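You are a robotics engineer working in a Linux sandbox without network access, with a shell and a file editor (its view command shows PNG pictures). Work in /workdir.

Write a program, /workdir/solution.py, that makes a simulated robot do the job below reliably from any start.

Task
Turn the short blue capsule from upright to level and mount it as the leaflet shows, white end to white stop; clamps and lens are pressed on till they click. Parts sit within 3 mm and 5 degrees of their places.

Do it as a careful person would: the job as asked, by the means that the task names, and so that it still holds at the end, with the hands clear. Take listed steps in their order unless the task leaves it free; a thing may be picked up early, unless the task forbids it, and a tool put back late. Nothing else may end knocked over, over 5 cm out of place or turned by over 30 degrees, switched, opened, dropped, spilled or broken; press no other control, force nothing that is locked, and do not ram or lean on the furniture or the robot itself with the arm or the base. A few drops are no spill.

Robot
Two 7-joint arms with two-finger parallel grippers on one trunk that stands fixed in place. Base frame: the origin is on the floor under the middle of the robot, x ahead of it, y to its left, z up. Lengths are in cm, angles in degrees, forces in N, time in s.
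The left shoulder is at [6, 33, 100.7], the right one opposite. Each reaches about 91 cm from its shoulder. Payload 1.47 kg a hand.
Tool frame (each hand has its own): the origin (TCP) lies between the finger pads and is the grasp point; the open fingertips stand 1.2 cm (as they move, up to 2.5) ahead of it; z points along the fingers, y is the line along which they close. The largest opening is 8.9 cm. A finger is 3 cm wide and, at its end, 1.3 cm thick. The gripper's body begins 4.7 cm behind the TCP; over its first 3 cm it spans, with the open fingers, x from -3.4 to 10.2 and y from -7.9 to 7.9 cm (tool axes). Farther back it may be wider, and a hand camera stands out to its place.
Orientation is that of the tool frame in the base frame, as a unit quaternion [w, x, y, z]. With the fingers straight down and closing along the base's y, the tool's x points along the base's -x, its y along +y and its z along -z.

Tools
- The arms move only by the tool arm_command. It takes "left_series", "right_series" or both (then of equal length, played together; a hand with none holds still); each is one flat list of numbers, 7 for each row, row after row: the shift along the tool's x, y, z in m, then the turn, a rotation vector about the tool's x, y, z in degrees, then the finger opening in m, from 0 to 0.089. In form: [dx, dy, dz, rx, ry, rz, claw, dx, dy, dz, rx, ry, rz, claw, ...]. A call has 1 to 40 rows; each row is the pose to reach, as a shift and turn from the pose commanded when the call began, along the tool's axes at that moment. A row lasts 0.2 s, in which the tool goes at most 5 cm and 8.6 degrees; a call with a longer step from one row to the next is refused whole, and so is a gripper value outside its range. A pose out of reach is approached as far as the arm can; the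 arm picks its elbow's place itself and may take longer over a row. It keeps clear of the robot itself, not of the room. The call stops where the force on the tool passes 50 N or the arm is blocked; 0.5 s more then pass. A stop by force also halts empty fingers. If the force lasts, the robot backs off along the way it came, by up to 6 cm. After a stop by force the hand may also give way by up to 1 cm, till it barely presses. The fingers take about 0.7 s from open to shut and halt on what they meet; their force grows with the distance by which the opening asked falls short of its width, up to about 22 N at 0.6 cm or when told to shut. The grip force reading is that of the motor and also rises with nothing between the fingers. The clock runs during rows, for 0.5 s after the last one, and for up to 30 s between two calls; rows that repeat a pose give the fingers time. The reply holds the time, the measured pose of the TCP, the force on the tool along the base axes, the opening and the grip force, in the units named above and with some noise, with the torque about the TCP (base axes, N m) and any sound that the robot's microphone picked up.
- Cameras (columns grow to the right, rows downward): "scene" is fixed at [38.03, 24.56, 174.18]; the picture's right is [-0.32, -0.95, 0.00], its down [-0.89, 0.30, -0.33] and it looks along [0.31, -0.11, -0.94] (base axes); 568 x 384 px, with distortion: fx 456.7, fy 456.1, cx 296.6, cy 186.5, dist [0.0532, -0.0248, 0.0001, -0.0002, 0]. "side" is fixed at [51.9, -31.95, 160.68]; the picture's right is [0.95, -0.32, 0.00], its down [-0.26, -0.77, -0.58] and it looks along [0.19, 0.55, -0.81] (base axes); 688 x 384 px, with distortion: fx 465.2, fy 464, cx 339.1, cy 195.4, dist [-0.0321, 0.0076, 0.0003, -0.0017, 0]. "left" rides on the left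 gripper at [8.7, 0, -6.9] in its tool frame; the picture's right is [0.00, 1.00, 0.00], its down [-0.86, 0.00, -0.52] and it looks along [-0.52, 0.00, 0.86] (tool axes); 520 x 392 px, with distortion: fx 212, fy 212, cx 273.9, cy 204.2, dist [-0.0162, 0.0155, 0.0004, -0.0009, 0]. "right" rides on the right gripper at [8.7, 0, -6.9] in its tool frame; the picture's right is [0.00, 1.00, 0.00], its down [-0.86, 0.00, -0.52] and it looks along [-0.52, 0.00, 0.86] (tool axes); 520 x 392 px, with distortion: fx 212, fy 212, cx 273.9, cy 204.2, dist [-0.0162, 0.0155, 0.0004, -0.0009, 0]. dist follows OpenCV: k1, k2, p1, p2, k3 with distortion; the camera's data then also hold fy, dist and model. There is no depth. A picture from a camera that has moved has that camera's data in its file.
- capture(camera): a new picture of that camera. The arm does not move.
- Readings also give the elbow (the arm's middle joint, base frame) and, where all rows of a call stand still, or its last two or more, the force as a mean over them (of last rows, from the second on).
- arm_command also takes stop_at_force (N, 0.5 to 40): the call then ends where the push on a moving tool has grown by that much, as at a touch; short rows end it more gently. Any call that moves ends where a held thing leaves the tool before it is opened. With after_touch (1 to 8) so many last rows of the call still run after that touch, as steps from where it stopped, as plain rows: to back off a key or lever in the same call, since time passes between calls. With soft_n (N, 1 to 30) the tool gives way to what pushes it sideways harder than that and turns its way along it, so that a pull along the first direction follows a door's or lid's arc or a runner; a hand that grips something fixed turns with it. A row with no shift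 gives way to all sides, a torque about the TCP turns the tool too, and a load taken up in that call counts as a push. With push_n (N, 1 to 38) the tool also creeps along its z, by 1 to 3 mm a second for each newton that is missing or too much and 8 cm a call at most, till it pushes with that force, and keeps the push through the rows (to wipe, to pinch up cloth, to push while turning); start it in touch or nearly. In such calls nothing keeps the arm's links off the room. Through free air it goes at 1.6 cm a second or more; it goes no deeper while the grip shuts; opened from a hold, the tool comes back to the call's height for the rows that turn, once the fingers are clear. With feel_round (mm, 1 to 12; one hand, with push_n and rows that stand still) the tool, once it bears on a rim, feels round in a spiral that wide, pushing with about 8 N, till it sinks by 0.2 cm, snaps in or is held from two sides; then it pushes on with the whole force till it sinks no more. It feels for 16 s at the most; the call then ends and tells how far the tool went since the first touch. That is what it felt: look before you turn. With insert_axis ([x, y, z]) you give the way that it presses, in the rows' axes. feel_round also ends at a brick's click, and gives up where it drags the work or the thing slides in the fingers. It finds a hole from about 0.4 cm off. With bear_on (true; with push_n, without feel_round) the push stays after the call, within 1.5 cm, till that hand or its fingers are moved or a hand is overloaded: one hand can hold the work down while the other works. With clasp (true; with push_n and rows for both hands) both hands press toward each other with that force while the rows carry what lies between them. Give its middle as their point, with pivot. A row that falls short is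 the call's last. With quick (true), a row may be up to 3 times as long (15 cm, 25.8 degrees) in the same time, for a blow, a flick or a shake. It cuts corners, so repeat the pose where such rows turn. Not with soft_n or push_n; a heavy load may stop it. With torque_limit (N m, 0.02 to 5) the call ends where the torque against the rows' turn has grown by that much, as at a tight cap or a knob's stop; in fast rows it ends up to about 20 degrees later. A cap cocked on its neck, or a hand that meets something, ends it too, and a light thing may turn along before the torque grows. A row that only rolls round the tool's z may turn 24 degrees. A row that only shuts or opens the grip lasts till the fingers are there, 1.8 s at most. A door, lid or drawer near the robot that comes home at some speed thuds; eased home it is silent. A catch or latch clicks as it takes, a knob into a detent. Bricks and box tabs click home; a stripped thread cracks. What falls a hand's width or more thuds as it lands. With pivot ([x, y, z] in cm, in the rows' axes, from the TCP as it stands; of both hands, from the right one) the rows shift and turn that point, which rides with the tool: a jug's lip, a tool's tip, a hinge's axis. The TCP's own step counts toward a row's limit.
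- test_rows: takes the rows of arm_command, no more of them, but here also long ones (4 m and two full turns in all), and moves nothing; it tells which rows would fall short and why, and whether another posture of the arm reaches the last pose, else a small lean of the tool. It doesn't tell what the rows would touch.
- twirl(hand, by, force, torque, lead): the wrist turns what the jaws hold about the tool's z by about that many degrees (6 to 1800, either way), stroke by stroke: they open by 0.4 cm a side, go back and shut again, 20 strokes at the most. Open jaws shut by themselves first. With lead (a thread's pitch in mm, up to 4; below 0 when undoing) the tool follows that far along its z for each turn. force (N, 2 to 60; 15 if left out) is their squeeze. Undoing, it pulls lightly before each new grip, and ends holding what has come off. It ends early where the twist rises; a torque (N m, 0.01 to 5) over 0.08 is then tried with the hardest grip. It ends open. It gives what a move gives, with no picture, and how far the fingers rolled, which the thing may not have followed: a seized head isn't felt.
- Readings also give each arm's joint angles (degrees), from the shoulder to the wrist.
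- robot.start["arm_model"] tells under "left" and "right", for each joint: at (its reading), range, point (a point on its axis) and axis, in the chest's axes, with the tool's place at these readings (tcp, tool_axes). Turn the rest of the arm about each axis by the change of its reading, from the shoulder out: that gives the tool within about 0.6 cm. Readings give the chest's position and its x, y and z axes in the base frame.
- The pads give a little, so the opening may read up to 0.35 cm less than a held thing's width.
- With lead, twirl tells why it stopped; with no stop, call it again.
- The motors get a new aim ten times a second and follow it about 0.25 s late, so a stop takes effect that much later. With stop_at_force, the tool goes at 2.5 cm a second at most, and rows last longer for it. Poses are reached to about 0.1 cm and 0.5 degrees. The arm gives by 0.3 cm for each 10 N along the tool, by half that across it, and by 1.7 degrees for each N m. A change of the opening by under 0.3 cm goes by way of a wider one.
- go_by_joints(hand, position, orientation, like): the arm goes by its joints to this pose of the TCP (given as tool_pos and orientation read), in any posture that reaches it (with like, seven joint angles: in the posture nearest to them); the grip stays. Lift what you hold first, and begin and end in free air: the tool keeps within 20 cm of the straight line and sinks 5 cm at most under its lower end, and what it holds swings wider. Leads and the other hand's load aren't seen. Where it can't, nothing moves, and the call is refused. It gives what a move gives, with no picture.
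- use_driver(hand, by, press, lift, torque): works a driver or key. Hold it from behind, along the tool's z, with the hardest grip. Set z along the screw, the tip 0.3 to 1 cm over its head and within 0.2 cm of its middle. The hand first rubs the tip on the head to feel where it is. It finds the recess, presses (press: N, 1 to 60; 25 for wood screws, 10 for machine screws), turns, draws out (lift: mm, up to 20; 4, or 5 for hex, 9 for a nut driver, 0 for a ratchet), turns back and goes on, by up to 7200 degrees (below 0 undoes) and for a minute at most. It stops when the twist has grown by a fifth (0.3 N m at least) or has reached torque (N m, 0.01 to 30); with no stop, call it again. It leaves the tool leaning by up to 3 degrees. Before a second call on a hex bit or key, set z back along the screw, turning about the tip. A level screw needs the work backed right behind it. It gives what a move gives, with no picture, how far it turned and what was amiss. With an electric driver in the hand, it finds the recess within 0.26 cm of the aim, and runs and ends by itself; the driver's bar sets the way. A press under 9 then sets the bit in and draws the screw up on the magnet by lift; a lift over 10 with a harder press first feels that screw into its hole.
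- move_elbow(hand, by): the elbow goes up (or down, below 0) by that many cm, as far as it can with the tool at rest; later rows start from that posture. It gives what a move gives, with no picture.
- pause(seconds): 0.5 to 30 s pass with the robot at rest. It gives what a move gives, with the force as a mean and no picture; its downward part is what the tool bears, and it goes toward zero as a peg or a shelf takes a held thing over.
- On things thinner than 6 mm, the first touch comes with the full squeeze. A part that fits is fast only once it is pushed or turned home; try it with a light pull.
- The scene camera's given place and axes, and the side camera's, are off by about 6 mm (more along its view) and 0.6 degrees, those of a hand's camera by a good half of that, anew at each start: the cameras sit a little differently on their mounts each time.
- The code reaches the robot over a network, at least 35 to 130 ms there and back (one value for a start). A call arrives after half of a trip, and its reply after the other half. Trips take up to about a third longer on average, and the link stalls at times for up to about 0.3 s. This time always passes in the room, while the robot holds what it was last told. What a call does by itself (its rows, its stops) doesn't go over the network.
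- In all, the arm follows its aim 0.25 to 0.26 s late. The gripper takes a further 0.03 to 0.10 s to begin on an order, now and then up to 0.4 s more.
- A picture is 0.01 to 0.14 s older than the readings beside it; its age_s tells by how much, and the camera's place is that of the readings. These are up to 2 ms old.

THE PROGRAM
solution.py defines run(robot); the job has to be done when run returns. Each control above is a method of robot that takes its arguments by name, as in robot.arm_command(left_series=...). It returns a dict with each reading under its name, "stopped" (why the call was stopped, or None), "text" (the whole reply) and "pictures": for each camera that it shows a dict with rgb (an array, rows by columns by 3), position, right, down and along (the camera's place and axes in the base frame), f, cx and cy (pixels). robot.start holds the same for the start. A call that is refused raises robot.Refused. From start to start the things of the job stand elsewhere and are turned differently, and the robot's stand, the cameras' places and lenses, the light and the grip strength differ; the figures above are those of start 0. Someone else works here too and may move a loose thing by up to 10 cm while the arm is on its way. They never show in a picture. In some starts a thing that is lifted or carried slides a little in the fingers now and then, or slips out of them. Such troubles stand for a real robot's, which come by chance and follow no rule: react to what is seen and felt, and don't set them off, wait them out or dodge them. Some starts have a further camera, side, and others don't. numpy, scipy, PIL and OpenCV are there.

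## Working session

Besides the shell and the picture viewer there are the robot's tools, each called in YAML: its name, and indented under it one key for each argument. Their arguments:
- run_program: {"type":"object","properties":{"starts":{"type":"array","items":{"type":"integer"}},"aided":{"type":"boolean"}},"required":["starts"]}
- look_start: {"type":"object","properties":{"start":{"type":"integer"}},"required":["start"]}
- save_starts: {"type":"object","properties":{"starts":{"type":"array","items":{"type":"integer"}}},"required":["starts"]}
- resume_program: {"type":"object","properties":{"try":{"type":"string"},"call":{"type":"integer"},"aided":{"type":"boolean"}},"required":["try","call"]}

Start 0 reads:
clock: 0.0
left_tool_pos: [39.61, 35.97, 104.22]
left_orientation: [0.0, 0.0, 1.0, -0.001]
left_wrist_force: [0.8, 0.1, -0.1]
left_wrist_torque: [0.01, 0.03, -0.03]
left_gripper_width: 8.92
left_finger_force: 0.0
left_joint angles: [-56.6, -38.2, 38.5, 129.6, 22.8, 82.6, 152.2]
left_elbow: [0.64, 18.94, 126.26]
right_tool_pos: [38.34, -7.63, 107.74]
right_orientation: [0.0, 0.0, 1.0, 0.0]
right_wrist_force: [-0.3, -0.3, -0.9]
right_wrist_torque: [0.02, 0.02, 0.01]
right_gripper_width: 8.89
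right_finger_force: 0.0
right_joint angles: [40.4, -13.1, -2.0, 112.8, -0.5, 80.3, -141.5]
right_elbow: [4.6, -34.23, 130.58]
chest position: [-0.03, -0.05, 100.66]
chest axes: [[1.0, -0.0004, 0.0], [0.0004, 1.0, 0.0], [0.0, 0.0, 1.0]]
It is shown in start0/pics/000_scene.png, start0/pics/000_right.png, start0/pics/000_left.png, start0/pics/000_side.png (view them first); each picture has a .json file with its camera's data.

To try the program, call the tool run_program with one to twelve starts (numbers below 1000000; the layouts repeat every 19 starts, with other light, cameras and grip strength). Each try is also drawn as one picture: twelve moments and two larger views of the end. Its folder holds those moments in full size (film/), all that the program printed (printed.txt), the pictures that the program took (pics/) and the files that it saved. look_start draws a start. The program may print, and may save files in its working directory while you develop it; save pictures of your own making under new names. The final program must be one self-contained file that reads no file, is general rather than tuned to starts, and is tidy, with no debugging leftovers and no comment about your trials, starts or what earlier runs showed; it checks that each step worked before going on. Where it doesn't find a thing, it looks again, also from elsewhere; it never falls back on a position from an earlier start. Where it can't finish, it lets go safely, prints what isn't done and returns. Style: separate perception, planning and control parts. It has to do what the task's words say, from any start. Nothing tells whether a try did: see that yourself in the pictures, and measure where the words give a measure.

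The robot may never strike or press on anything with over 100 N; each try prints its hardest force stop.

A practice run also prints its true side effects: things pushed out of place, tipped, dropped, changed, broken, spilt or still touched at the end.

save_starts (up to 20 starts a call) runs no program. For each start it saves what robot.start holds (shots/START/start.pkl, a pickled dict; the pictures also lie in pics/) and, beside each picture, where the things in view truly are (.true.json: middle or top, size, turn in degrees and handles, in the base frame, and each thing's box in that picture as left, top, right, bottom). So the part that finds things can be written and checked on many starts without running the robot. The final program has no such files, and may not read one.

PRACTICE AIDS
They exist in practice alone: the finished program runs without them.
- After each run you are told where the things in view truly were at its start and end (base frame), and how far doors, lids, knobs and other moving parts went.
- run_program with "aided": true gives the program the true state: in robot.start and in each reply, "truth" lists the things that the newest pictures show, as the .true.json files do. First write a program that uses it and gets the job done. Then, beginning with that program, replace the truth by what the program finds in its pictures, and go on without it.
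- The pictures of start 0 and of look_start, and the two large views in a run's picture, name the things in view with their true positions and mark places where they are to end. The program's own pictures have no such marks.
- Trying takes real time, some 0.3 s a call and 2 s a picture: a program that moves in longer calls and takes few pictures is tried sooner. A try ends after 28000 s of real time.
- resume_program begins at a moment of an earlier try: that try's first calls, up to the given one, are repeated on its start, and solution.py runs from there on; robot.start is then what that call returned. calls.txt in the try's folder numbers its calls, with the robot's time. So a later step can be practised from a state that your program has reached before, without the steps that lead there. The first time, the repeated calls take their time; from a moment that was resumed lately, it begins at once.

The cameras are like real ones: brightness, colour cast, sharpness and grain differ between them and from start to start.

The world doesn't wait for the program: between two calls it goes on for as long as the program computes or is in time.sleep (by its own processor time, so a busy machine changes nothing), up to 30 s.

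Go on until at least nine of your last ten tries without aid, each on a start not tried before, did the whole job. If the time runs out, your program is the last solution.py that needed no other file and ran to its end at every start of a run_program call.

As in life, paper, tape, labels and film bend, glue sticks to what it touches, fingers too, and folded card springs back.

```bash
cd /workdir; ls -laR . | head -60; for f in start0/pics/*.json; do echo $f; cat $f; echo; done; nproc; python3 -c "import cv2, scipy, numpy; print(cv2.__version__, scipy.__version__, numpy.__version__)"
```

```text
.:
total 16
drwxr-xr-x  4 agent agent 4096 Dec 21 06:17 .
drwxr-xr-x 22 root  root  4096 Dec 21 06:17 ..
drwxr-xr-x  2 agent agent 4096 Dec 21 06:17 pics
drwxr-xr-x  3 agent agent 4096 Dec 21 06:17 start0

./pics:
total 8
drwxr-xr-x 2 agent agent 4096 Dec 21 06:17 .
drwxr-xr-x 4 agent agent 4096 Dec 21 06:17 ..

./start0:
total 12
drwxr-xr-x 3 agent agent 4096 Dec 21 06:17 .
drwxr-xr-x 4 agent agent 4096 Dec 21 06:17 ..
drwxr-xr-x 2 agent agent 4096 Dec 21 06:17 pics

./start0/pics:
total 1076
drwxr-xr-x 2 agent agent   4096 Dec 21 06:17 .
drwxr-xr-x 3 agent agent   4096 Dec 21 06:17 ..
-rw-r--r-- 1 agent agent    270 Jan  1  1970 000_left.json
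-rw-r--r-- 1 agent agent 235429 Jan  1  1970 000_left.png
-rw-r--r-- 1 agent agent    272 Jan  1  1970 000_right.json
-rw-r--r-- 1 agent agent 250852 Jan  1  1970 000_right.png
-rw-r--r-- 1 agent agent    276 Jan  1  1970 000_scene.json
-rw-r--r-- 1 agent agent 252177 Jan  1  1970 000_scene.png
-rw-r--r-- 1 agent agent    274 Jan  1  1970 000_side.json
-rw-r--r-- 1 agent agent 331046 Jan  1  1970 000_side.png
start0/pics/000_left.json
{"position": [30.79, 35.91, 111.16], "right": [0.0004, 1.0, 0.0], "down": [0.8555, -0.0003, 0.5179], "along": [0.5179, -0.0002, -0.8555], "f": 212.0, "cx": 273.9, "cy": 204.2, "fy": 212.0, "dist": [-0.0162, 0.0155, 0.0004, -0.0009, 0], "model": "radial", "age_s": 0.035}
start0/pics/000_right.json
{"position": [29.57, -7.86, 114.46], "right": [0.001, 1.0, -0.0003], "down": [0.8562, -0.0007, 0.5167], "along": [0.5167, -0.0008, -0.8562], "f": 212.0, "cx": 273.9, "cy": 204.2, "fy": 212.0, "dist": [-0.0162, 0.0155, 0.0004, -0.0009, 0], "model": "radial", "age_s": 0.04}
start0/pics/000_scene.json
{"position": [38.03, 24.56, 174.18], "right": [-0.3209, -0.9471, 0.0], "down": [-0.8934, 0.3028, -0.3319], "along": [0.3143, -0.1065, -0.9433], "f": 456.7, "cx": 296.6, "cy": 186.5, "fy": 456.1, "dist": [0.0532, -0.0248, 0.0001, -0.0002, 0], "model": "radial", "age_s": 0.101}
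start0/pics/000_side.json
{"position": [51.9, -31.95, 160.68], "right": [0.9471, -0.3208, 0.0], "down": [-0.2615, -0.7719, -0.5795], "along": [0.1859, 0.5488, -0.815], "f": 465.2, "cx": 339.1, "cy": 195.4, "fy": 464.0, "dist": [-0.0321, 0.0076, 0.0003, -0.0017, 0], "model": "radial", "age_s": 0.112}
2
4.12.0 1.16.1 2.3.5
```

View /workdir/start0/pics/000_scene.png

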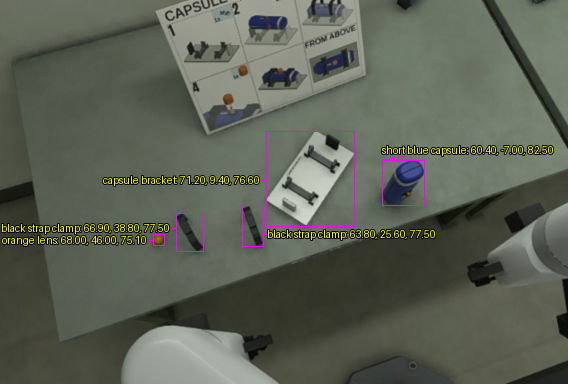

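View /workdir/start0/pics/000_right.png

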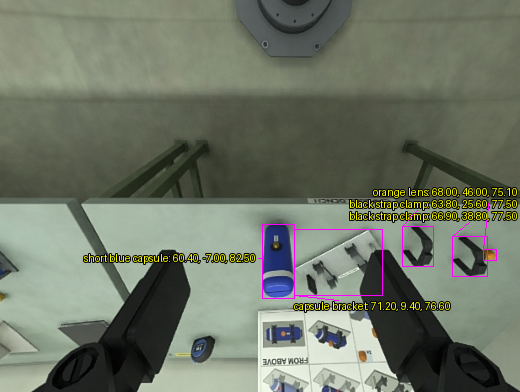

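View /workdir/start0/pics/000_left.png

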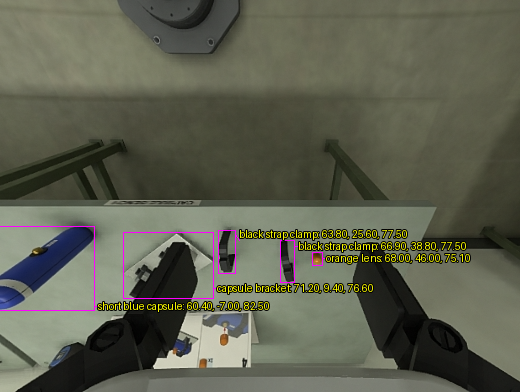

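View /workdir/start0/pics/000_side.png

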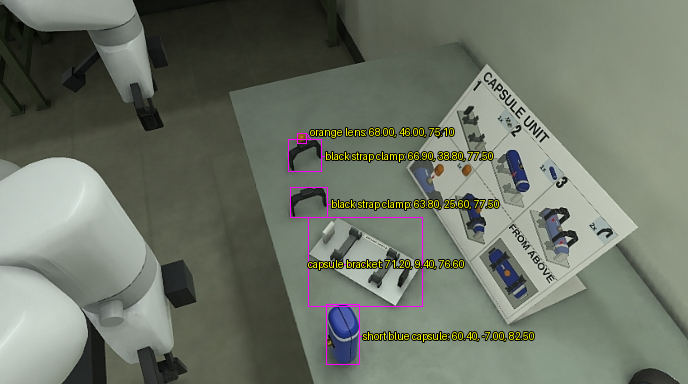

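save_starts:
  starts: [0,1,2,3,4,5,6,7,8,9,10,11,12,13,14,15,16,17,18]

```text
shots/0: start.pkl, pics/000_scene.true.json, pics/000_right.true.json, pics/000_left.true.json, pics/000_side.true.json
shots/1: start.pkl, pics/000_scene.true.json, pics/000_right.true.json, pics/000_left.true.json, pics/000_side.true.json
shots/2: start.pkl, pics/000_scene.true.json, pics/000_right.true.json, pics/000_left.true.json, pics/000_side.true.json
shots/3: start.pkl, pics/000_scene.true.json, pics/000_right.true.json, pics/000_left.true.json, pics/000_side.true.json
shots/4: start.pkl, pics/000_scene.true.json, pics/000_right.true.json, pics/000_left.true.json, pics/000_side.true.json
shots/5: start.pkl, pics/000_scene.true.json, pics/000_right.true.json, pics/000_left.true.json, pics/000_side.true.json
shots/6: start.pkl, pics/000_scene.true.json, pics/000_right.true.json, pics/000_left.true.json, pics/000_side.true.json
shots/7: start.pkl, pics/000_scene.true.json, pics/000_right.true.json, pics/000_left.true.json, pics/000_side.true.json
shots/8: start.pkl, pics/000_scene.true.json, pics/000_right.true.json, pics/000_left.true.json, pics/000_side.true.json
shots/9: start.pkl, pics/000_scene.true.json, pics/000_right.true.json, pics/000_left.true.json, pics/000_side.true.json
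shots/10: start.pkl, pics/000_scene.true.json, pics/000_right.true.json, pics/000_left.true.json, pics/000_side.true.json
shots/11: start.pkl, pics/000_scene.true.json, pics/000_right.true.json, pics/000_left.true.json, pics/000_side.true.json
shots/12: start.pkl, pics/000_scene.true.json, pics/000_right.true.json, pics/000_left.true.json, pics/000_side.true.json
shots/13: start.pkl, pics/000_scene.true.json, pics/000_right.true.json, pics/000_left.true.json, pics/000_side.true.json
shots/14: start.pkl, pics/000_scene.true.json, pics/000_right.true.json, pics/000_left.true.json, pics/000_side.true.json
shots/15: start.pkl, pics/000_scene.true.json, pics/000_right.true.json, pics/000_left.true.json, pics/000_side.true.json
shots/16: start.pkl, pics/000_scene.true.json, pics/000_right.true.json, pics/000_left.true.json, pics/000_side.true.json
shots/17: start.pkl, pics/000_scene.true.json, pics/000_right.true.json, pics/000_left.true.json, pics/000_side.true.json
shots/18: start.pkl, pics/000_scene.true.json, pics/000_right.true.json, pics/000_left.true.json, pics/000_side.true.json
```

```bash
cd /workdir; ls shots/0 shots/0/pics; cat shots/0/pics/000_scene.true.json; echo; cat shots/0/pics/000_right.true.json; python3 -c "
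import pickle
d=pickle.load(open('shots/0/start.pkl','rb'))
for k,v in d.items():
    if k!='pictures': print(k, ':', v)
    else: print({c:list(p.keys()) for c,p in v.items()})
"
```

```text
shots/0:
pics
start.pkl

shots/0/pics:
000_left.json
000_left.png
000_left.true.json
000_right.json
000_right.png
000_right.true.json
000_scene.json
000_scene.png
000_scene.true.json
000_side.json
000_side.png
000_side.true.json
{"time_s": 0.0, "things": [{"name": "capsule bracket", "centre": [71.2, 9.4, 76.6], "size": [21.0, 11.0, 5.2], "yaw": 128.0, "tilt": 0, "foot_top_z": [74.0, 79.2], "box": [266, 131, 354, 226]}, {"name": "short blue capsule", "centre": [60.4, -7.0, 82.5], "size": [17.0, 5.6, 5.2], "yaw": -173.0, "tilt": 90, "foot_top_z": [74.0, 91.0], "box": [382, 160, 424, 205]}, {"name": "black strap clamp", "centre": [66.9, 38.8, 77.5], "size": [1.6, 7.8, 7.1], "yaw": -77.0, "tilt": 0, "foot_top_z": [74.0, 81.1], "box": [176, 213, 203, 251]}, {"name": "black strap clamp", "centre": [63.8, 25.6, 77.5], "size": [1.6, 7.8, 7.1], "yaw": -88.0, "tilt": 0, "foot_top_z": [74.0, 81.1], "box": [242, 205, 263, 246]}, {"name": "orange lens", "centre": [68.0, 46.0, 75.1], "size": [2.2, 2.2, 2.2], "yaw": -35.0, "tilt": 0, "foot_top_z": [74.0, 76.1], "box": [153, 234, 164, 245]}]}
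{"time_s": 0.0, "things": [{"name": "capsule bracket", "centre": [71.2, 9.4, 76.6], "size": [21.0, 11.0, 5.2], "yaw": 128.0, "tilt": 0, "foot_top_z": [74.0, 79.2], "box": [294, 229, 382, 295]}, {"name": "short blue capsule", "centre": [60.4, -7.0, 82.5], "size": [17.0, 5.6, 5.2], "yaw": -173.0, "tilt": 90, "foot_top_z": [74.0, 91.0], "box": [262, 224, 294, 298]}, {"name": "black strap clamp", "centre": [66.9, 38.8, 77.5], "size": [1.6, 7.8, 7.1], "yaw": -77.0, "tilt": 0, "foot_top_z": [74.0, 81.1], "box": [452, 236, 487, 276]}, {"name": "black strap clamp", "centre": [63.8, 25.6, 77.5], "size": [1.6, 7.8, 7.1], "yaw": -88.0, "tilt": 0, "foot_top_z": [74.0, 81.1], "box": [402, 226, 433, 266]}, {"name": "orange lens", "centre": [68.0, 46.0, 75.1], "size": [2.2, 2.2, 2.2], "yaw": -35.0, "tilt": 0, "foot_top_z": [74.0, 76.1], "box": [483, 249, 496, 260]}]}stopped : None
text : clock: 0.0
left_tool_pos: [39.61, 35.97, 104.22]
left_orientation: [0.0, 0.0, 1.0, -0.001]
left_wrist_force: [0.8, 0.1, -0.1]
left_wrist_torque: [0.01, 0.03, -0.03]
left_gripper_width: 8.92
left_finger_force: 0.0
left_joint angles: [-56.6, -38.2, 38.5, 129.6, 22.8, 82.6, 152.2]
left_elbow: [0.64, 18.94, 126.26]
right_tool_pos: [38.34, -7.63, 107.74]
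right_orientation: [0.0, 0.0, 1.0, 0.0]
right_wrist_force: [-0.3, -0.3, -0.9]
right_wrist_torque: [0.02, 0.02, 0.01]
right_gripper_width: 8.89
right_finger_force: 0.0
right_joint angles: [40.4, -13.1, -2.0, 112.8, -0.5, 80.3, -141.5]
right_elbow: [4.6, -34.23, 130.58]
chest position: [-0.03, -0.05, 100.66]
chest axes: [[1.0, -0.0004, 0.0], [0.0004, 1.0, 0.0], [0.0, 0.0, 1.0]]
clock : 0.0
left_tool_pos : [39.61, 35.97, 104.22]
left_orientation : [0.0, 0.0, 1.0, -0.001]
left_wrist_force : [0.8, 0.1, -0.1]
left_wrist_torque : [0.01, 0.03, -0.03]
left_gripper_width : 8.92
left_finger_force : 0.0
left_joint angles : [-56.6, -38.2, 38.5, 129.6, 22.8, 82.6, 152.2]
left_elbow : [0.64, 18.94, 126.26]
right_tool_pos : [38.34, -7.63, 107.74]
right_orientation : [0.0, 0.0, 1.0, 0.0]
right_wrist_force : [-0.3, -0.3, -0.9]
right_wrist_torque : [0.02, 0.02, 0.01]
right_gripper_width : 8.89
right_finger_force : 0.0
right_joint angles : [40.4, -13.1, -2.0, 112.8, -0.5, 80.3, -141.5]
right_elbow : [4.6, -34.23, 130.58]
chest position : [-0.03, -0.05, 100.66]
chest axes : [[1.0, -0.0004, 0.0], [0.0004, 1.0, 0.0], [0.0, 0.0, 1.0]]
{'scene': ['position', 'right', 'down', 'along', 'f', 'cx', 'cy', 'fy', 'dist', 'model', 'age_s', 'rgb'], 'right': ['position', 'right', 'down', 'along', 'f', 'cx', 'cy', 'fy', 'dist', 'model', 'age_s', 'rgb'], 'left': ['position', 'right', 'down', 'along', 'f', 'cx', 'cy', 'fy', 'dist', 'model', 'age_s', 'rgb'], 'side': ['position', 'right', 'down', 'along', 'f', 'cx', 'cy', 'fy', 'dist', 'model', 'age_s', 'rgb']}
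```

```bash
cd /workdir; cat > tools_list.py <<'E'
import json,glob,pickle,sys
for s in range(19):
    d=pickle.load(open(f'shots/{s}/start.pkl','rb'))
    th={}
    for f in glob.glob(f'shots/{s}/pics/*.true.json'):
        for t in json.load(open(f))['things']:
            th[(t['name'],tuple(t['centre']))]=t
    print(s, list(d['pictures']), d['left_tool_pos'], d['right_tool_pos'], d['chest position'], d['pictures']['scene']['position'], d['pictures']['scene']['rgb'].shape, [k for k in d if 'model' in k])
    for k in sorted(th):
        t=th[k]; print('    ',t['name'],t['centre'],t['size'],t['yaw'],t['tilt'],t['foot_top_z'], {a:b for a,b in t.items() if a not in('name','centre','size','yaw','tilt','foot_top_z','box')})
E
python3 tools_list.py
python3 -c "
import cv2,numpy as np
im=[cv2.imread(f'shots/{s}/pics/000_scene.png') for s in range(19)]
im=[cv2.resize(i,(568,384)) for i in im]+[np.zeros((384,568,3),np.uint8)]
cv2.imwrite('m1.png',np.vstack([np.hstack(im[r*3:r*3+3]) for r in range(3)]))
im+= [im[-1]]
cv2.imwrite('m2.png',np.vstack([np.hstack(im[r*3:r*3+3]) for r in range(3,7)]))
"
```

```text
0 ['scene', 'right', 'left', 'side'] [39.61, 35.97, 104.22] [38.34, -7.63, 107.74] [-0.03, -0.05, 100.66] [ 38.03  24.56 174.18] (384, 568, 3) []
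     black strap clamp [63.8, 25.6, 77.5] [1.6, 7.8, 7.1] -88.0 0 [74.0, 81.1] {}
     black strap clamp [66.9, 38.8, 77.5] [1.6, 7.8, 7.1] -77.0 0 [74.0, 81.1] {}
     capsule bracket [71.2, 9.4, 76.6] [21.0, 11.0, 5.2] 128.0 0 [74.0, 79.2] {}
     orange lens [68.0, 46.0, 75.1] [2.2, 2.2, 2.2] -35.0 0 [74.0, 76.1] {}
     short blue capsule [60.4, -7.0, 82.5] [17.0, 5.6, 5.2] -173.0 90 [74.0, 91.0] {}
1 ['scene', 'right', 'left', 'side'] [44.25, 13.35, 102.44] [40.58, -22.23, 107.1] [0.03, -0.04, 100.67] [ 56.72 -35.29 173.66] (384, 568, 3) []
     black strap clamp [64.6, 20.5, 77.5] [1.6, 7.8, 7.1] -126.0 0 [74.0, 81.1] {}
     black strap clamp [64.8, 5.7, 77.5] [1.6, 7.8, 7.1] -111.0 0 [74.0, 81.1] {}
     capsule bracket [69.3, -12.3, 76.6] [21.0, 11.0, 5.2] 156.0 0 [74.0, 79.2] {}
     orange lens [75.3, 18.4, 75.1] [2.2, 2.2, 2.2] 23.0 0 [74.0, 76.1] {}
     short blue capsule [71.8, -38.5, 82.5] [17.0, 5.6, 5.2] 174.0 90 [74.0, 91.0] {}
2 ['scene', 'right', 'left', 'side'] [38.6, 31.83, 106.07] [45.45, -8.61, 100.32] [0.11, -0.0, 100.73] [ 27.78  11.76 165.62] (384, 568, 3) []
     black strap clamp [56.4, 29.6, 77.5] [1.6, 7.8, 7.1] -95.0 0 [74.0, 81.1] {}
     black strap clamp [62.7, 36.5, 77.5] [1.6, 7.8, 7.1] -85.0 0 [74.0, 81.1] {}
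     capsule bracket [63.2, 2.2, 76.6] [21.0, 11.0, 5.2] 81.0 0 [74.0, 79.2] {}
     orange lens [60.6, 21.7, 75.1] [2.2, 2.2, 2.2] -4.0 0 [74.0, 76.1] {}
     short blue capsule [61.8, -14.0, 82.5] [17.0, 5.6, 5.2] -166.0 90 [74.0, 91.0] {}
3 ['scene', 'right', 'left', 'side'] [44.04, 14.43, 103.28] [37.07, -12.83, 107.67] [-0.05, -0.01, 100.71] [ 42.36 -14.74 178.75] (384, 568, 3) []
     black strap clamp [62.0, 15.3, 77.5] [1.6, 7.8, 7.1] -49.0 0 [74.0, 81.1] {}
     black strap clamp [67.7, 31.4, 77.5] [1.6, 7.8, 7.1] -112.0 0 [74.0, 81.1] {}
     capsule bracket [71.6, -10.0, 76.6] [21.0, 11.0, 5.2] 31.0 0 [74.0, 79.2] {}
     orange lens [71.7, 4.1, 75.1] [2.2, 2.2, 2.2] -178.0 0 [74.0, 76.1] {}
     short blue capsule [55.1, -27.5, 82.5] [17.0, 5.6, 5.2] 178.0 90 [74.0, 91.0] {}
4 ['scene', 'right', 'left', 'side'] [44.24, 67.67, 99.65] [42.16, -18.87, 108.21] [0.07, -0.01, 100.7] [ 31.46  -7.5  190.77] (384, 568, 3) []
     black strap clamp [64.5, 18.0, 77.5] [1.6, 7.8, 7.1] -117.0 0 [74.0, 81.1] {}
     black strap clamp [67.4, 6.4, 77.5] [1.6, 7.8, 7.1] -97.0 0 [74.0, 81.1] {}
     capsule bracket [67.5, -8.0, 76.6] [21.0, 11.0, 5.2] -101.0 0 [74.0, 79.2] {}
     orange lens [67.4, 25.2, 75.1] [2.2, 2.2, 2.2] 38.0 0 [74.0, 76.1] {}
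     short blue capsule [62.5, -39.1, 82.5] [17.0, 5.6, 5.2] -168.0 90 [74.0, 91.0] {}
5 ['scene', 'right', 'left', 'side'] [42.83, 17.65, 108.06] [44.05, -14.35, 102.85] [0.08, -0.05, 100.66] [ 43.88  14.59 169.55] (384, 568, 3) []
     black strap clamp [66.2, 16.3, 77.5] [1.6, 7.8, 7.1] -62.0 0 [74.0, 81.1] {}
     black strap clamp [74.4, 27.5, 77.5] [1.6, 7.8, 7.1] -71.0 0 [74.0, 81.1] {}
     capsule bracket [61.0, -2.2, 76.6] [21.0, 11.0, 5.2] -99.0 0 [74.0, 79.2] {}
     orange lens [73.7, -7.0, 75.1] [2.2, 2.2, 2.2] 7.0 0 [74.0, 76.1] {}
     short blue capsule [70.4, -23.1, 82.5] [17.0, 5.6, 5.2] -159.0 90 [74.0, 91.0] {}
6 ['scene', 'right', 'left', 'side'] [46.07, 26.95, 99.78] [37.19, -12.42, 109.27] [-0.05, -0.02, 100.67] [ 36.49   6.97 170.04] (384, 568, 3) []
     black strap clamp [58.3, 28.0, 77.5] [1.6, 7.8, 7.1] -122.0 0 [74.0, 81.1] {}
     black strap clamp [73.6, 19.1, 77.5] [1.6, 7.8, 7.1] -78.0 0 [74.0, 81.1] {}
     capsule bracket [69.3, -3.4, 76.6] [21.0, 11.0, 5.2] 71.0 0 [74.0, 79.2] {}
     orange lens [69.4, 34.3, 75.1] [2.2, 2.2, 2.2] 104.0 0 [74.0, 76.1] {}
     short blue capsule [75.9, -22.7, 82.5] [17.0, 5.6, 5.2] -170.0 90 [74.0, 91.0] {}
7 ['scene', 'right', 'left', 'side'] [40.78, 22.08, 102.64] [37.85, -10.26, 107.67] [0.01, 0.02, 100.57] [ 35.72   9.68 172.33] (384, 568, 3) []
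     black strap clamp [59.2, 31.8, 77.5] [1.6, 7.8, 7.1] -105.0 0 [74.0, 81.1] {}
     black strap clamp [65.9, 17.2, 77.5] [1.6, 7.8, 7.1] -87.0 0 [74.0, 81.1] {}
     capsule bracket [68.5, 2.1, 76.6] [21.0, 11.0, 5.2] -85.0 0 [74.0, 79.2] {}
     orange lens [55.0, -7.6, 75.1] [2.2, 2.2, 2.2] -177.0 0 [74.0, 76.1] {}
     short blue capsule [62.4, -23.1, 82.5] [17.0, 5.6, 5.2] -162.0 90 [74.0, 91.0] {}
8 ['scene', 'right', 'left', 'side'] [45.18, 66.5, 108.3] [42.61, -17.82, 104.93] [0.03, 0.03, 100.72] [ 33.82  20.64 190.7 ] (384, 568, 3) []
     black strap clamp [71.8, 27.2, 77.5] [1.6, 7.8, 7.1] -61.0 0 [74.0, 81.1] {}
     black strap clamp [79.8, 3.3, 77.5] [1.6, 7.8, 7.1] -69.0 0 [74.0, 81.1] {}
     capsule bracket [73.7, -14.5, 76.6] [21.0, 11.0, 5.2] 170.0 0 [74.0, 79.2] {}
     orange lens [74.7, 12.7, 75.1] [2.2, 2.2, 2.2] -70.0 0 [74.0, 76.1] {}
     short blue capsule [74.1, -33.8, 82.5] [17.0, 5.6, 5.2] 159.0 90 [74.0, 91.0] {}
9 ['scene', 'right', 'left', 'side'] [42.49, 18.34, 105.94] [42.87, -17.57, 105.85] [0.07, 0.03, 100.64] [ 32.47  27.73 206.02] (384, 568, 3) []
     black strap clamp [60.9, 17.3, 77.5] [1.6, 7.8, 7.1] -55.0 0 [74.0, 81.1] {}
     black strap clamp [68.6, 26.3, 77.5] [1.6, 7.8, 7.1] -81.0 0 [74.0, 81.1] {}
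     capsule bracket [73.0, -11.8, 76.6] [21.0, 11.0, 5.2] 27.0 0 [74.0, 79.2] {}
     orange lens [68.4, 3.3, 75.1] [2.2, 2.2, 2.2] 84.0 0 [74.0, 76.1] {}
     short blue capsule [62.2, -27.2, 82.5] [17.0, 5.6, 5.2] -159.0 90 [74.0, 91.0] {}
10 ['scene', 'right', 'left', 'side'] [40.68, 22.1, 104.15] [45.67, -65.83, 106.23] [-0.06, 0.07, 100.6] [ 38.2   -3.99 185.38] (384, 568, 3) []
     black strap clamp [62.2, 24.6, 77.5] [1.6, 7.8, 7.1] -69.0 0 [74.0, 81.1] {}
     black strap clamp [72.8, 26.7, 77.5] [1.6, 7.8, 7.1] -125.0 0 [74.0, 81.1] {}
     capsule bracket [67.8, -7.5, 76.6] [21.0, 11.0, 5.2] 45.0 0 [74.0, 79.2] {}
     orange lens [69.8, 11.4, 75.1] [2.2, 2.2, 2.2] -91.0 0 [74.0, 76.1] {}
     short blue capsule [61.2, -23.5, 82.5] [17.0, 5.6, 5.2] 178.0 90 [74.0, 91.0] {}
11 ['scene', 'right', 'left', 'side'] [46.79, 33.51, 104.55] [44.01, -14.28, 104.63] [0.07, -0.01, 100.68] [ 35.54 -34.06 201.78] (384, 568, 3) []
     black strap clamp [62.0, 26.7, 77.5] [1.6, 7.8, 7.1] -71.0 0 [74.0, 81.1] {}
     black strap clamp [64.8, 32.0, 77.5] [1.6, 7.8, 7.1] -103.0 0 [74.0, 81.1] {}
     capsule bracket [68.6, 14.5, 76.6] [21.0, 11.0, 5.2] -17.0 0 [74.0, 79.2] {}
     orange lens [79.1, -0.6, 75.1] [2.2, 2.2, 2.2] -2.0 0 [74.0, 76.1] {}
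     short blue capsule [73.2, -23.6, 82.5] [17.0, 5.6, 5.2] 142.0 90 [74.0, 91.0] {}
12 ['scene', 'right', 'left', 'side'] [45.18, 9.53, 103.33] [41.85, -19.72, 101.77] [-0.05, -0.01, 100.66] [ 51.76  14.79 174.5 ] (384, 568, 3) []
     black strap clamp [55.5, -2.5, 77.5] [1.6, 7.8, 7.1] -52.0 0 [74.0, 81.1] {}
     black strap clamp [61.9, 22.6, 77.5] [1.6, 7.8, 7.1] -71.0 0 [74.0, 81.1] {}
     capsule bracket [72.7, -16.3, 76.6] [21.0, 11.0, 5.2] -49.0 0 [74.0, 79.2] {}
     orange lens [63.3, 1.2, 75.1] [2.2, 2.2, 2.2] -49.0 0 [74.0, 76.1] {}
     short blue capsule [55.6, -24.0, 82.5] [17.0, 5.6, 5.2] 157.0 90 [74.0, 91.0] {}
13 ['scene', 'right', 'left', 'side'] [35.2, 16.71, 109.53] [43.88, -14.72, 104.18] [0.05, 0.06, 100.67] [ 62.03 -14.51 176.25] (384, 568, 3) []
     black strap clamp [59.0, 13.3, 77.5] [1.6, 7.8, 7.1] -72.0 0 [74.0, 81.1] {}
     black strap clamp [73.5, 20.0, 77.5] [1.6, 7.8, 7.1] -129.0 0 [74.0, 81.1] {}
     capsule bracket [63.0, -9.2, 76.6] [21.0, 11.0, 5.2] -107.0 0 [74.0, 79.2] {}
     orange lens [81.3, 18.8, 75.1] [2.2, 2.2, 2.2] -56.0 0 [74.0, 76.1] {}
     short blue capsule [66.1, -32.4, 82.5] [17.0, 5.6, 5.2] 158.0 90 [74.0, 91.0] {}
14 ['scene', 'right', 'left', 'side'] [32.14, 63.43, 109.51] [44.93, -11.33, 104.94] [-0.06, 0.04, 100.64] [ 39.34  19.49 190.77] (384, 568, 3) []
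     black strap clamp [71.8, 17.0, 77.5] [1.6, 7.8, 7.1] -112.0 0 [74.0, 81.1] {}
     black strap clamp [73.2, 26.2, 77.5] [1.6, 7.8, 7.1] -123.0 0 [74.0, 81.1] {}
     capsule bracket [66.9, -0.3, 76.6] [21.0, 11.0, 5.2] -19.0 0 [74.0, 79.2] {}
     orange lens [81.6, 24.7, 75.1] [2.2, 2.2, 2.2] -123.0 0 [74.0, 76.1] {}
     short blue capsule [56.3, -21.4, 82.5] [17.0, 5.6, 5.2] 180.0 90 [74.0, 91.0] {}
15 ['scene', 'right', 'left', 'side'] [44.06, 22.48, 101.41] [44.02, -14.71, 100.78] [-0.02, 0.04, 100.74] [ 41.12   8.85 170.94] (384, 568, 3) []
     black strap clamp [57.1, 10.6, 77.5] [1.6, 7.8, 7.1] -92.0 0 [74.0, 81.1] {}
     black strap clamp [72.9, 21.3, 77.5] [1.6, 7.8, 7.1] -115.0 0 [74.0, 81.1] {}
     capsule bracket [68.4, 0.2, 76.6] [21.0, 11.0, 5.2] -178.0 0 [74.0, 79.2] {}
     orange lens [60.7, -13.3, 75.1] [2.2, 2.2, 2.2] 133.0 0 [74.0, 76.1] {}
     short blue capsule [59.9, -23.4, 82.5] [17.0, 5.6, 5.2] -169.0 90 [74.0, 91.0] {}
16 ['scene', 'right', 'left', 'side'] [44.83, 11.49, 105.4] [33.52, -62.14, 104.75] [-0.01, 0.08, 100.74] [ 27.78 -29.51 181.4 ] (384, 568, 3) []
     black strap clamp [61.0, 10.8, 77.5] [1.6, 7.8, 7.1] -82.0 0 [74.0, 81.1] {}
     black strap clamp [74.9, 18.5, 77.5] [1.6, 7.8, 7.1] -69.0 0 [74.0, 81.1] {}
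     capsule bracket [63.2, -5.0, 76.6] [21.0, 11.0, 5.2] -143.0 0 [74.0, 79.2] {}
     orange lens [69.5, -19.0, 75.1] [2.2, 2.2, 2.2] -3.0 0 [74.0, 76.1] {}
     short blue capsule [54.6, -24.9, 82.5] [17.0, 5.6, 5.2] -170.0 90 [74.0, 91.0] {}
17 ['scene', 'right', 'left', 'side'] [57.01, 34.44, 103.25] [36.17, -15.12, 109.01] [0.04, 0.08, 100.62] [ 45.43  16.13 173.75] (384, 568, 3) []
     black strap clamp [61.1, 20.5, 77.5] [1.6, 7.8, 7.1] -69.0 0 [74.0, 81.1] {}
     black strap clamp [73.4, 25.3, 77.5] [1.6, 7.8, 7.1] -70.0 0 [74.0, 81.1] {}
     capsule bracket [70.8, -2.8, 76.6] [21.0, 11.0, 5.2] -64.0 0 [74.0, 79.2] {}
     orange lens [56.1, 4.7, 75.1] [2.2, 2.2, 2.2] 107.0 0 [74.0, 76.1] {}
     short blue capsule [54.7, -11.9, 82.5] [17.0, 5.6, 5.2] -153.0 90 [74.0, 91.0] {}
18 ['scene', 'right', 'left', 'side'] [50.68, 21.86, 99.29] [44.7, -11.64, 98.65] [-0.04, 0.02, 100.7] [ 38.58 -14.55 172.39] (384, 568, 3) []
     black strap clamp [61.3, 27.8, 77.5] [1.6, 7.8, 7.1] -86.0 0 [74.0, 81.1] {}
     black strap clamp [74.5, 18.4, 77.5] [1.6, 7.8, 7.1] -50.0 0 [74.0, 81.1] {}
     capsule bracket [69.2, 0.5, 76.6] [21.0, 11.0, 5.2] 43.0 0 [74.0, 79.2] {}
     orange lens [67.8, 20.5, 75.1] [2.2, 2.2, 2.2] 1.0 0 [74.0, 76.1] {}
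     short blue capsule [60.8, -29.2, 82.5] [17.0, 5.6, 5.2] -146.0 90 [74.0, 91.0] {}
```

View /workdir/m1.png

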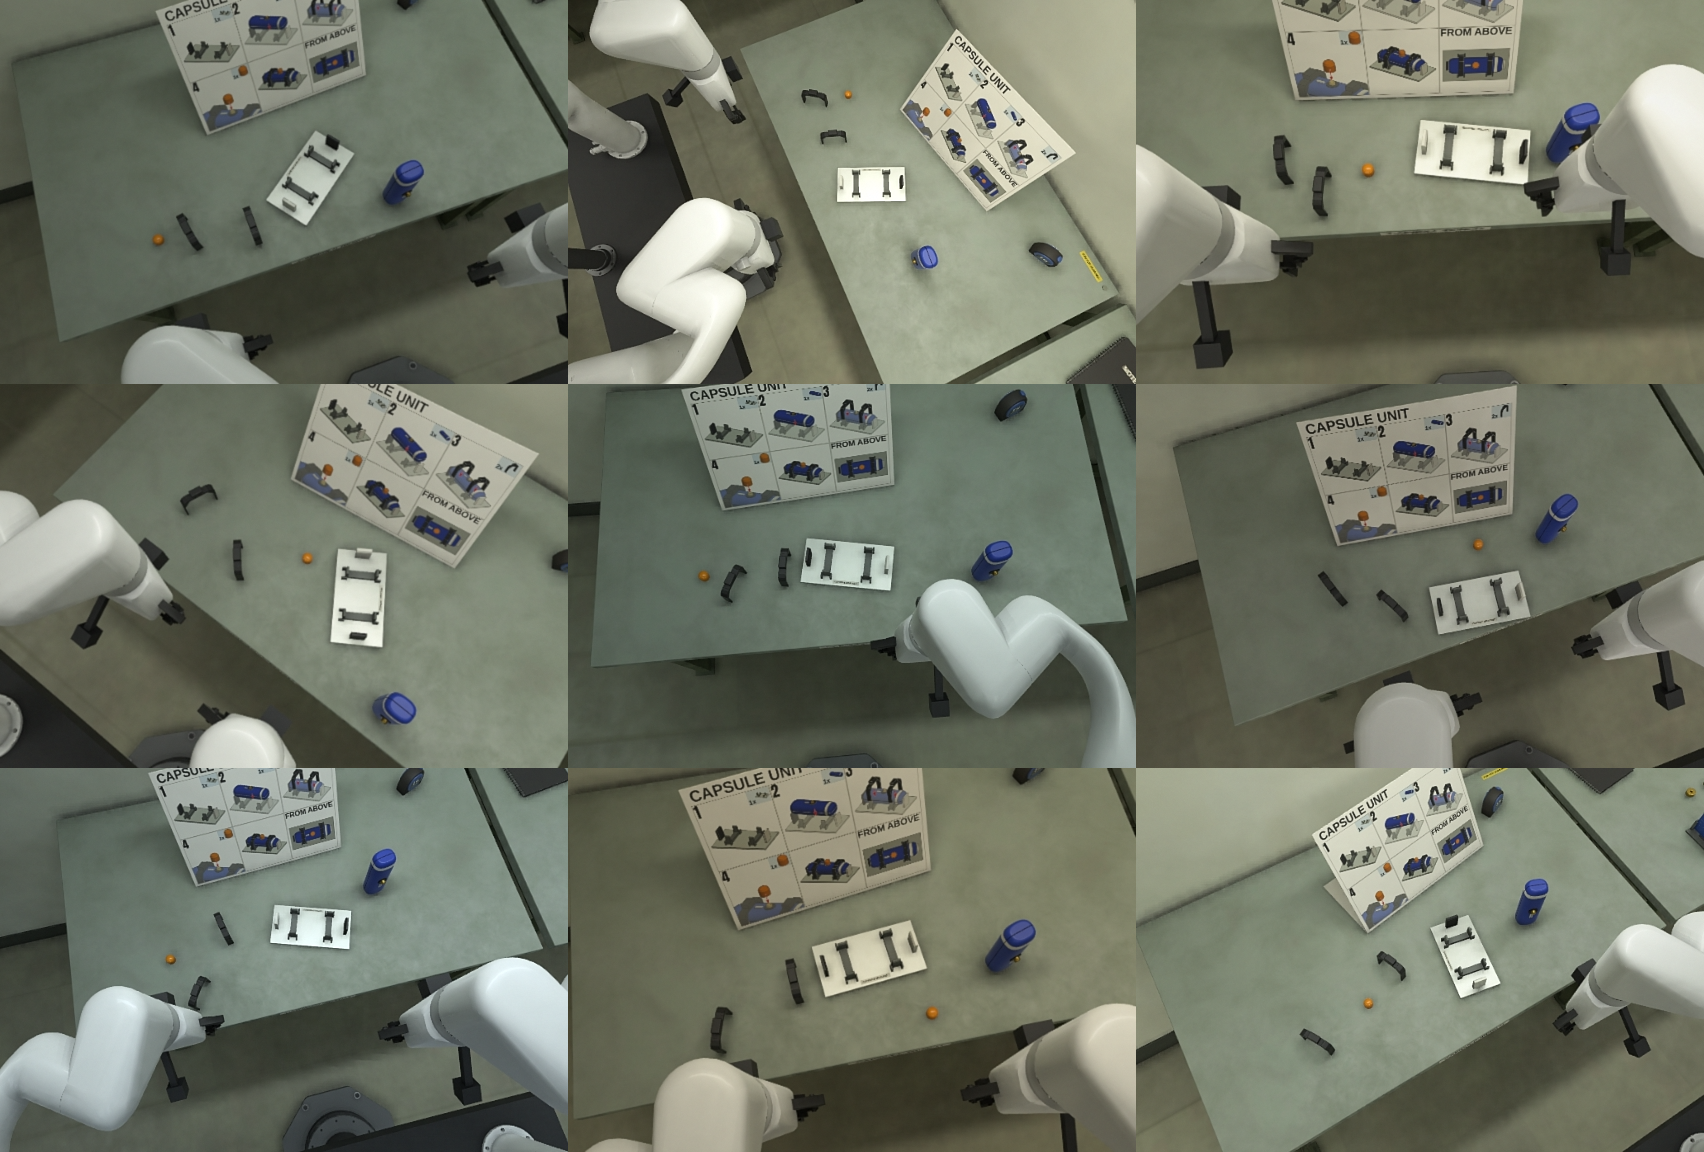

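View /workdir/m2.png

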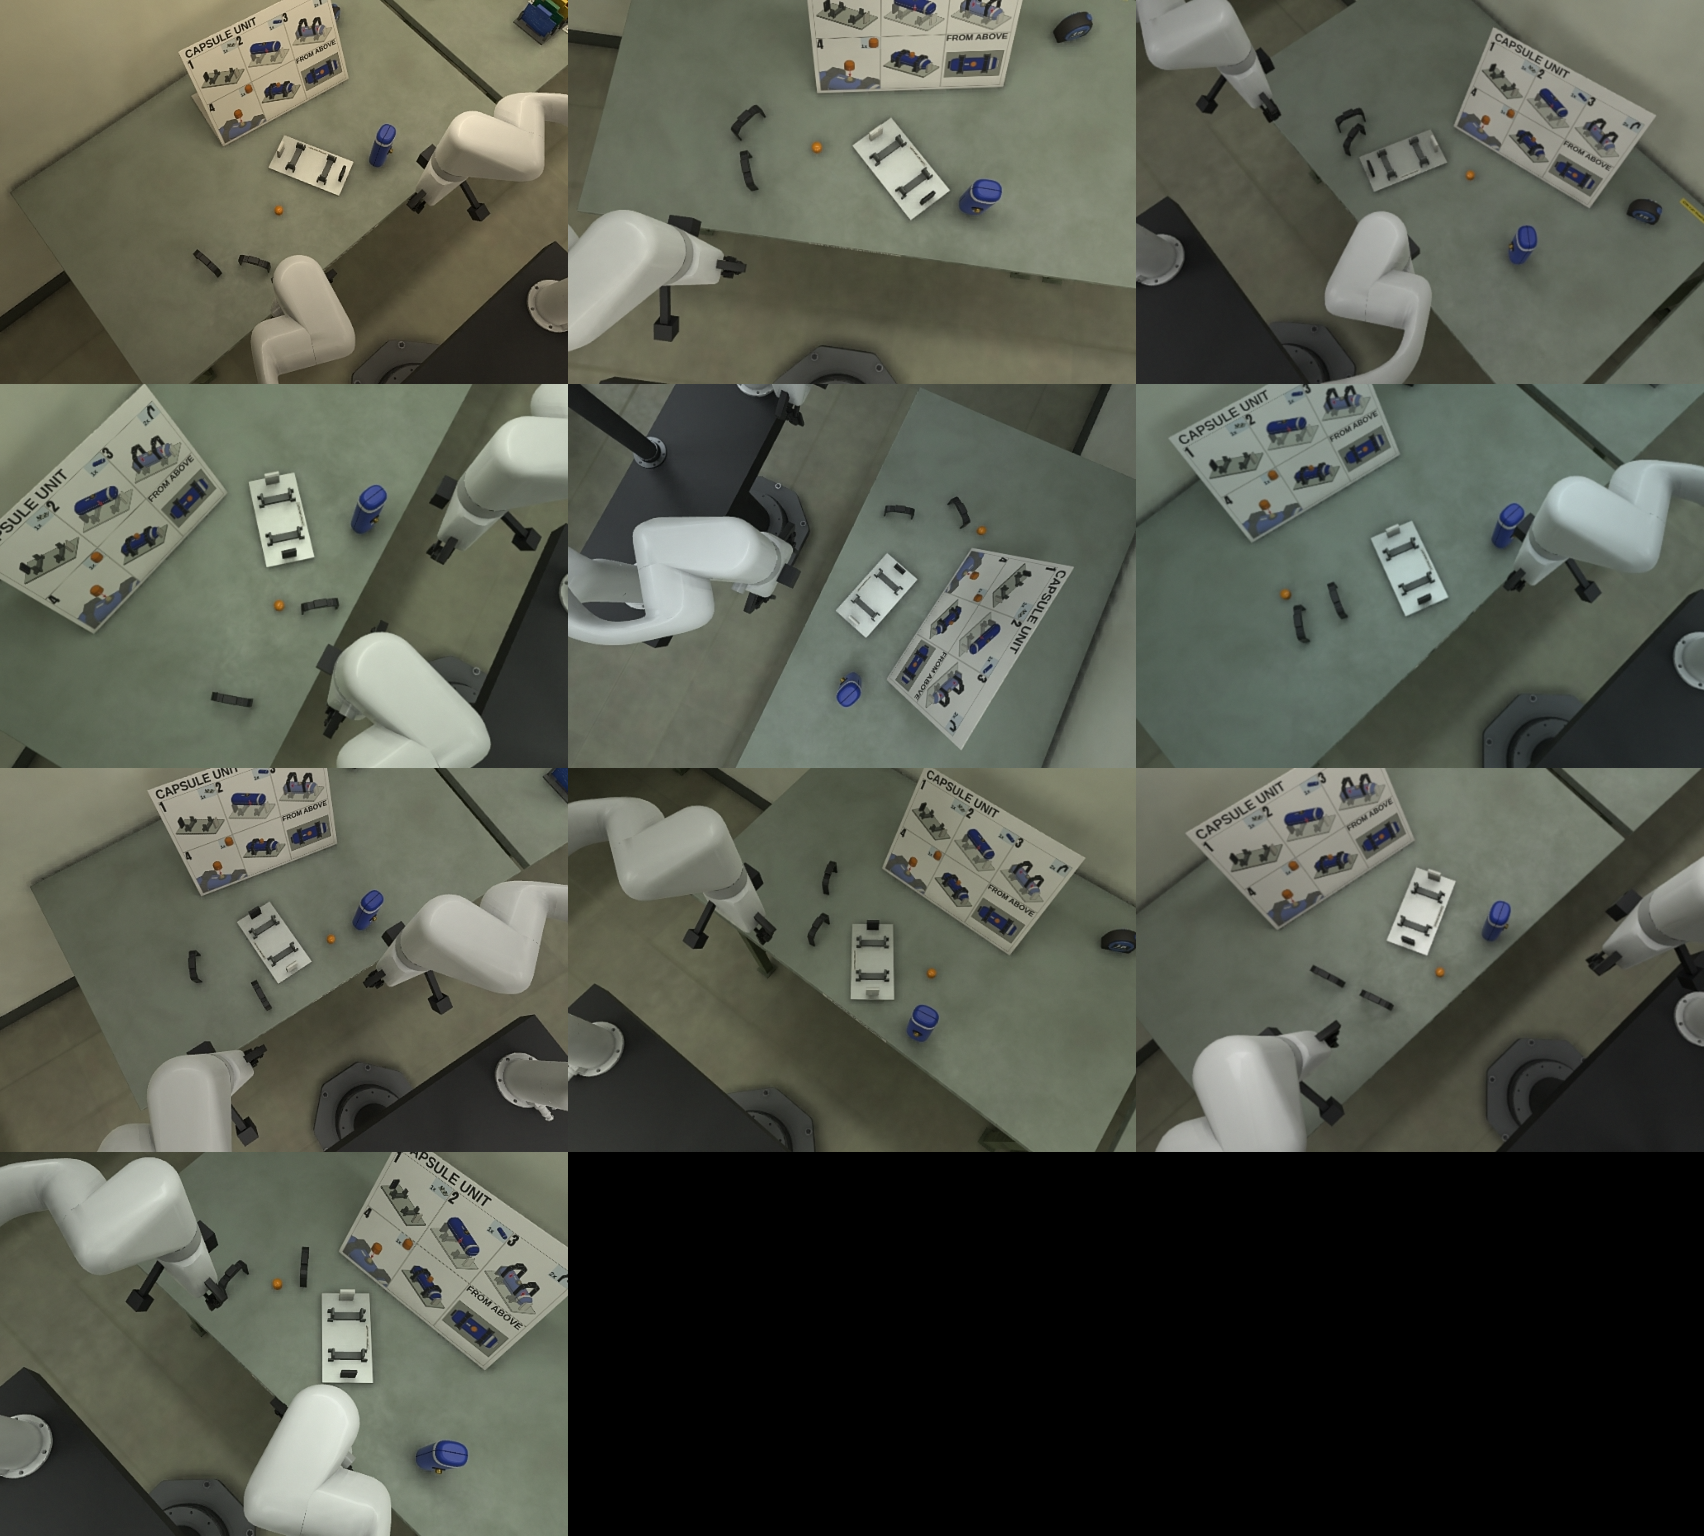

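```bash
cd /workdir; python3 -c "
import cv2,numpy as np
a=cv2.imread('shots/7/pics/000_scene.png')[0:170,100:380]
b=cv2.imread('shots/0/pics/000_side.png')[50:330,400:650]
cv2.imwrite('m1.png',cv2.resize(a,None,fx=5,fy=5,interpolation=cv2.INTER_CUBIC))
cv2.imwrite('m2.png',cv2.resize(b,None,fx=4,fy=4,interpolation=cv2.INTER_CUBIC))
"
cat > solution.py <<'E'
import numpy as np, pickle
def run(robot):
    s=robot.start
    print([k for k in s])
    print(s.get('arm_model'))
    print(s.get('truth'))
    print([m for m in dir(robot) if not m.startswith('_')])
    r=robot.capture(camera='right')
    print(r.keys()); print(r['text'])
    r=robot.test_rows(right_series=[0,0,0.1,0,0,0,0.089, -0.7,0,0.1,0,0,0,0.089])
    print(r)
    r=robot.arm_command(right_series=[0,0,-0.01,0,0,0,0.089])
    print({k:v for k,v in r.items() if k!='pictures'}, list(r['pictures']))
E
```

```text
(no output)
```

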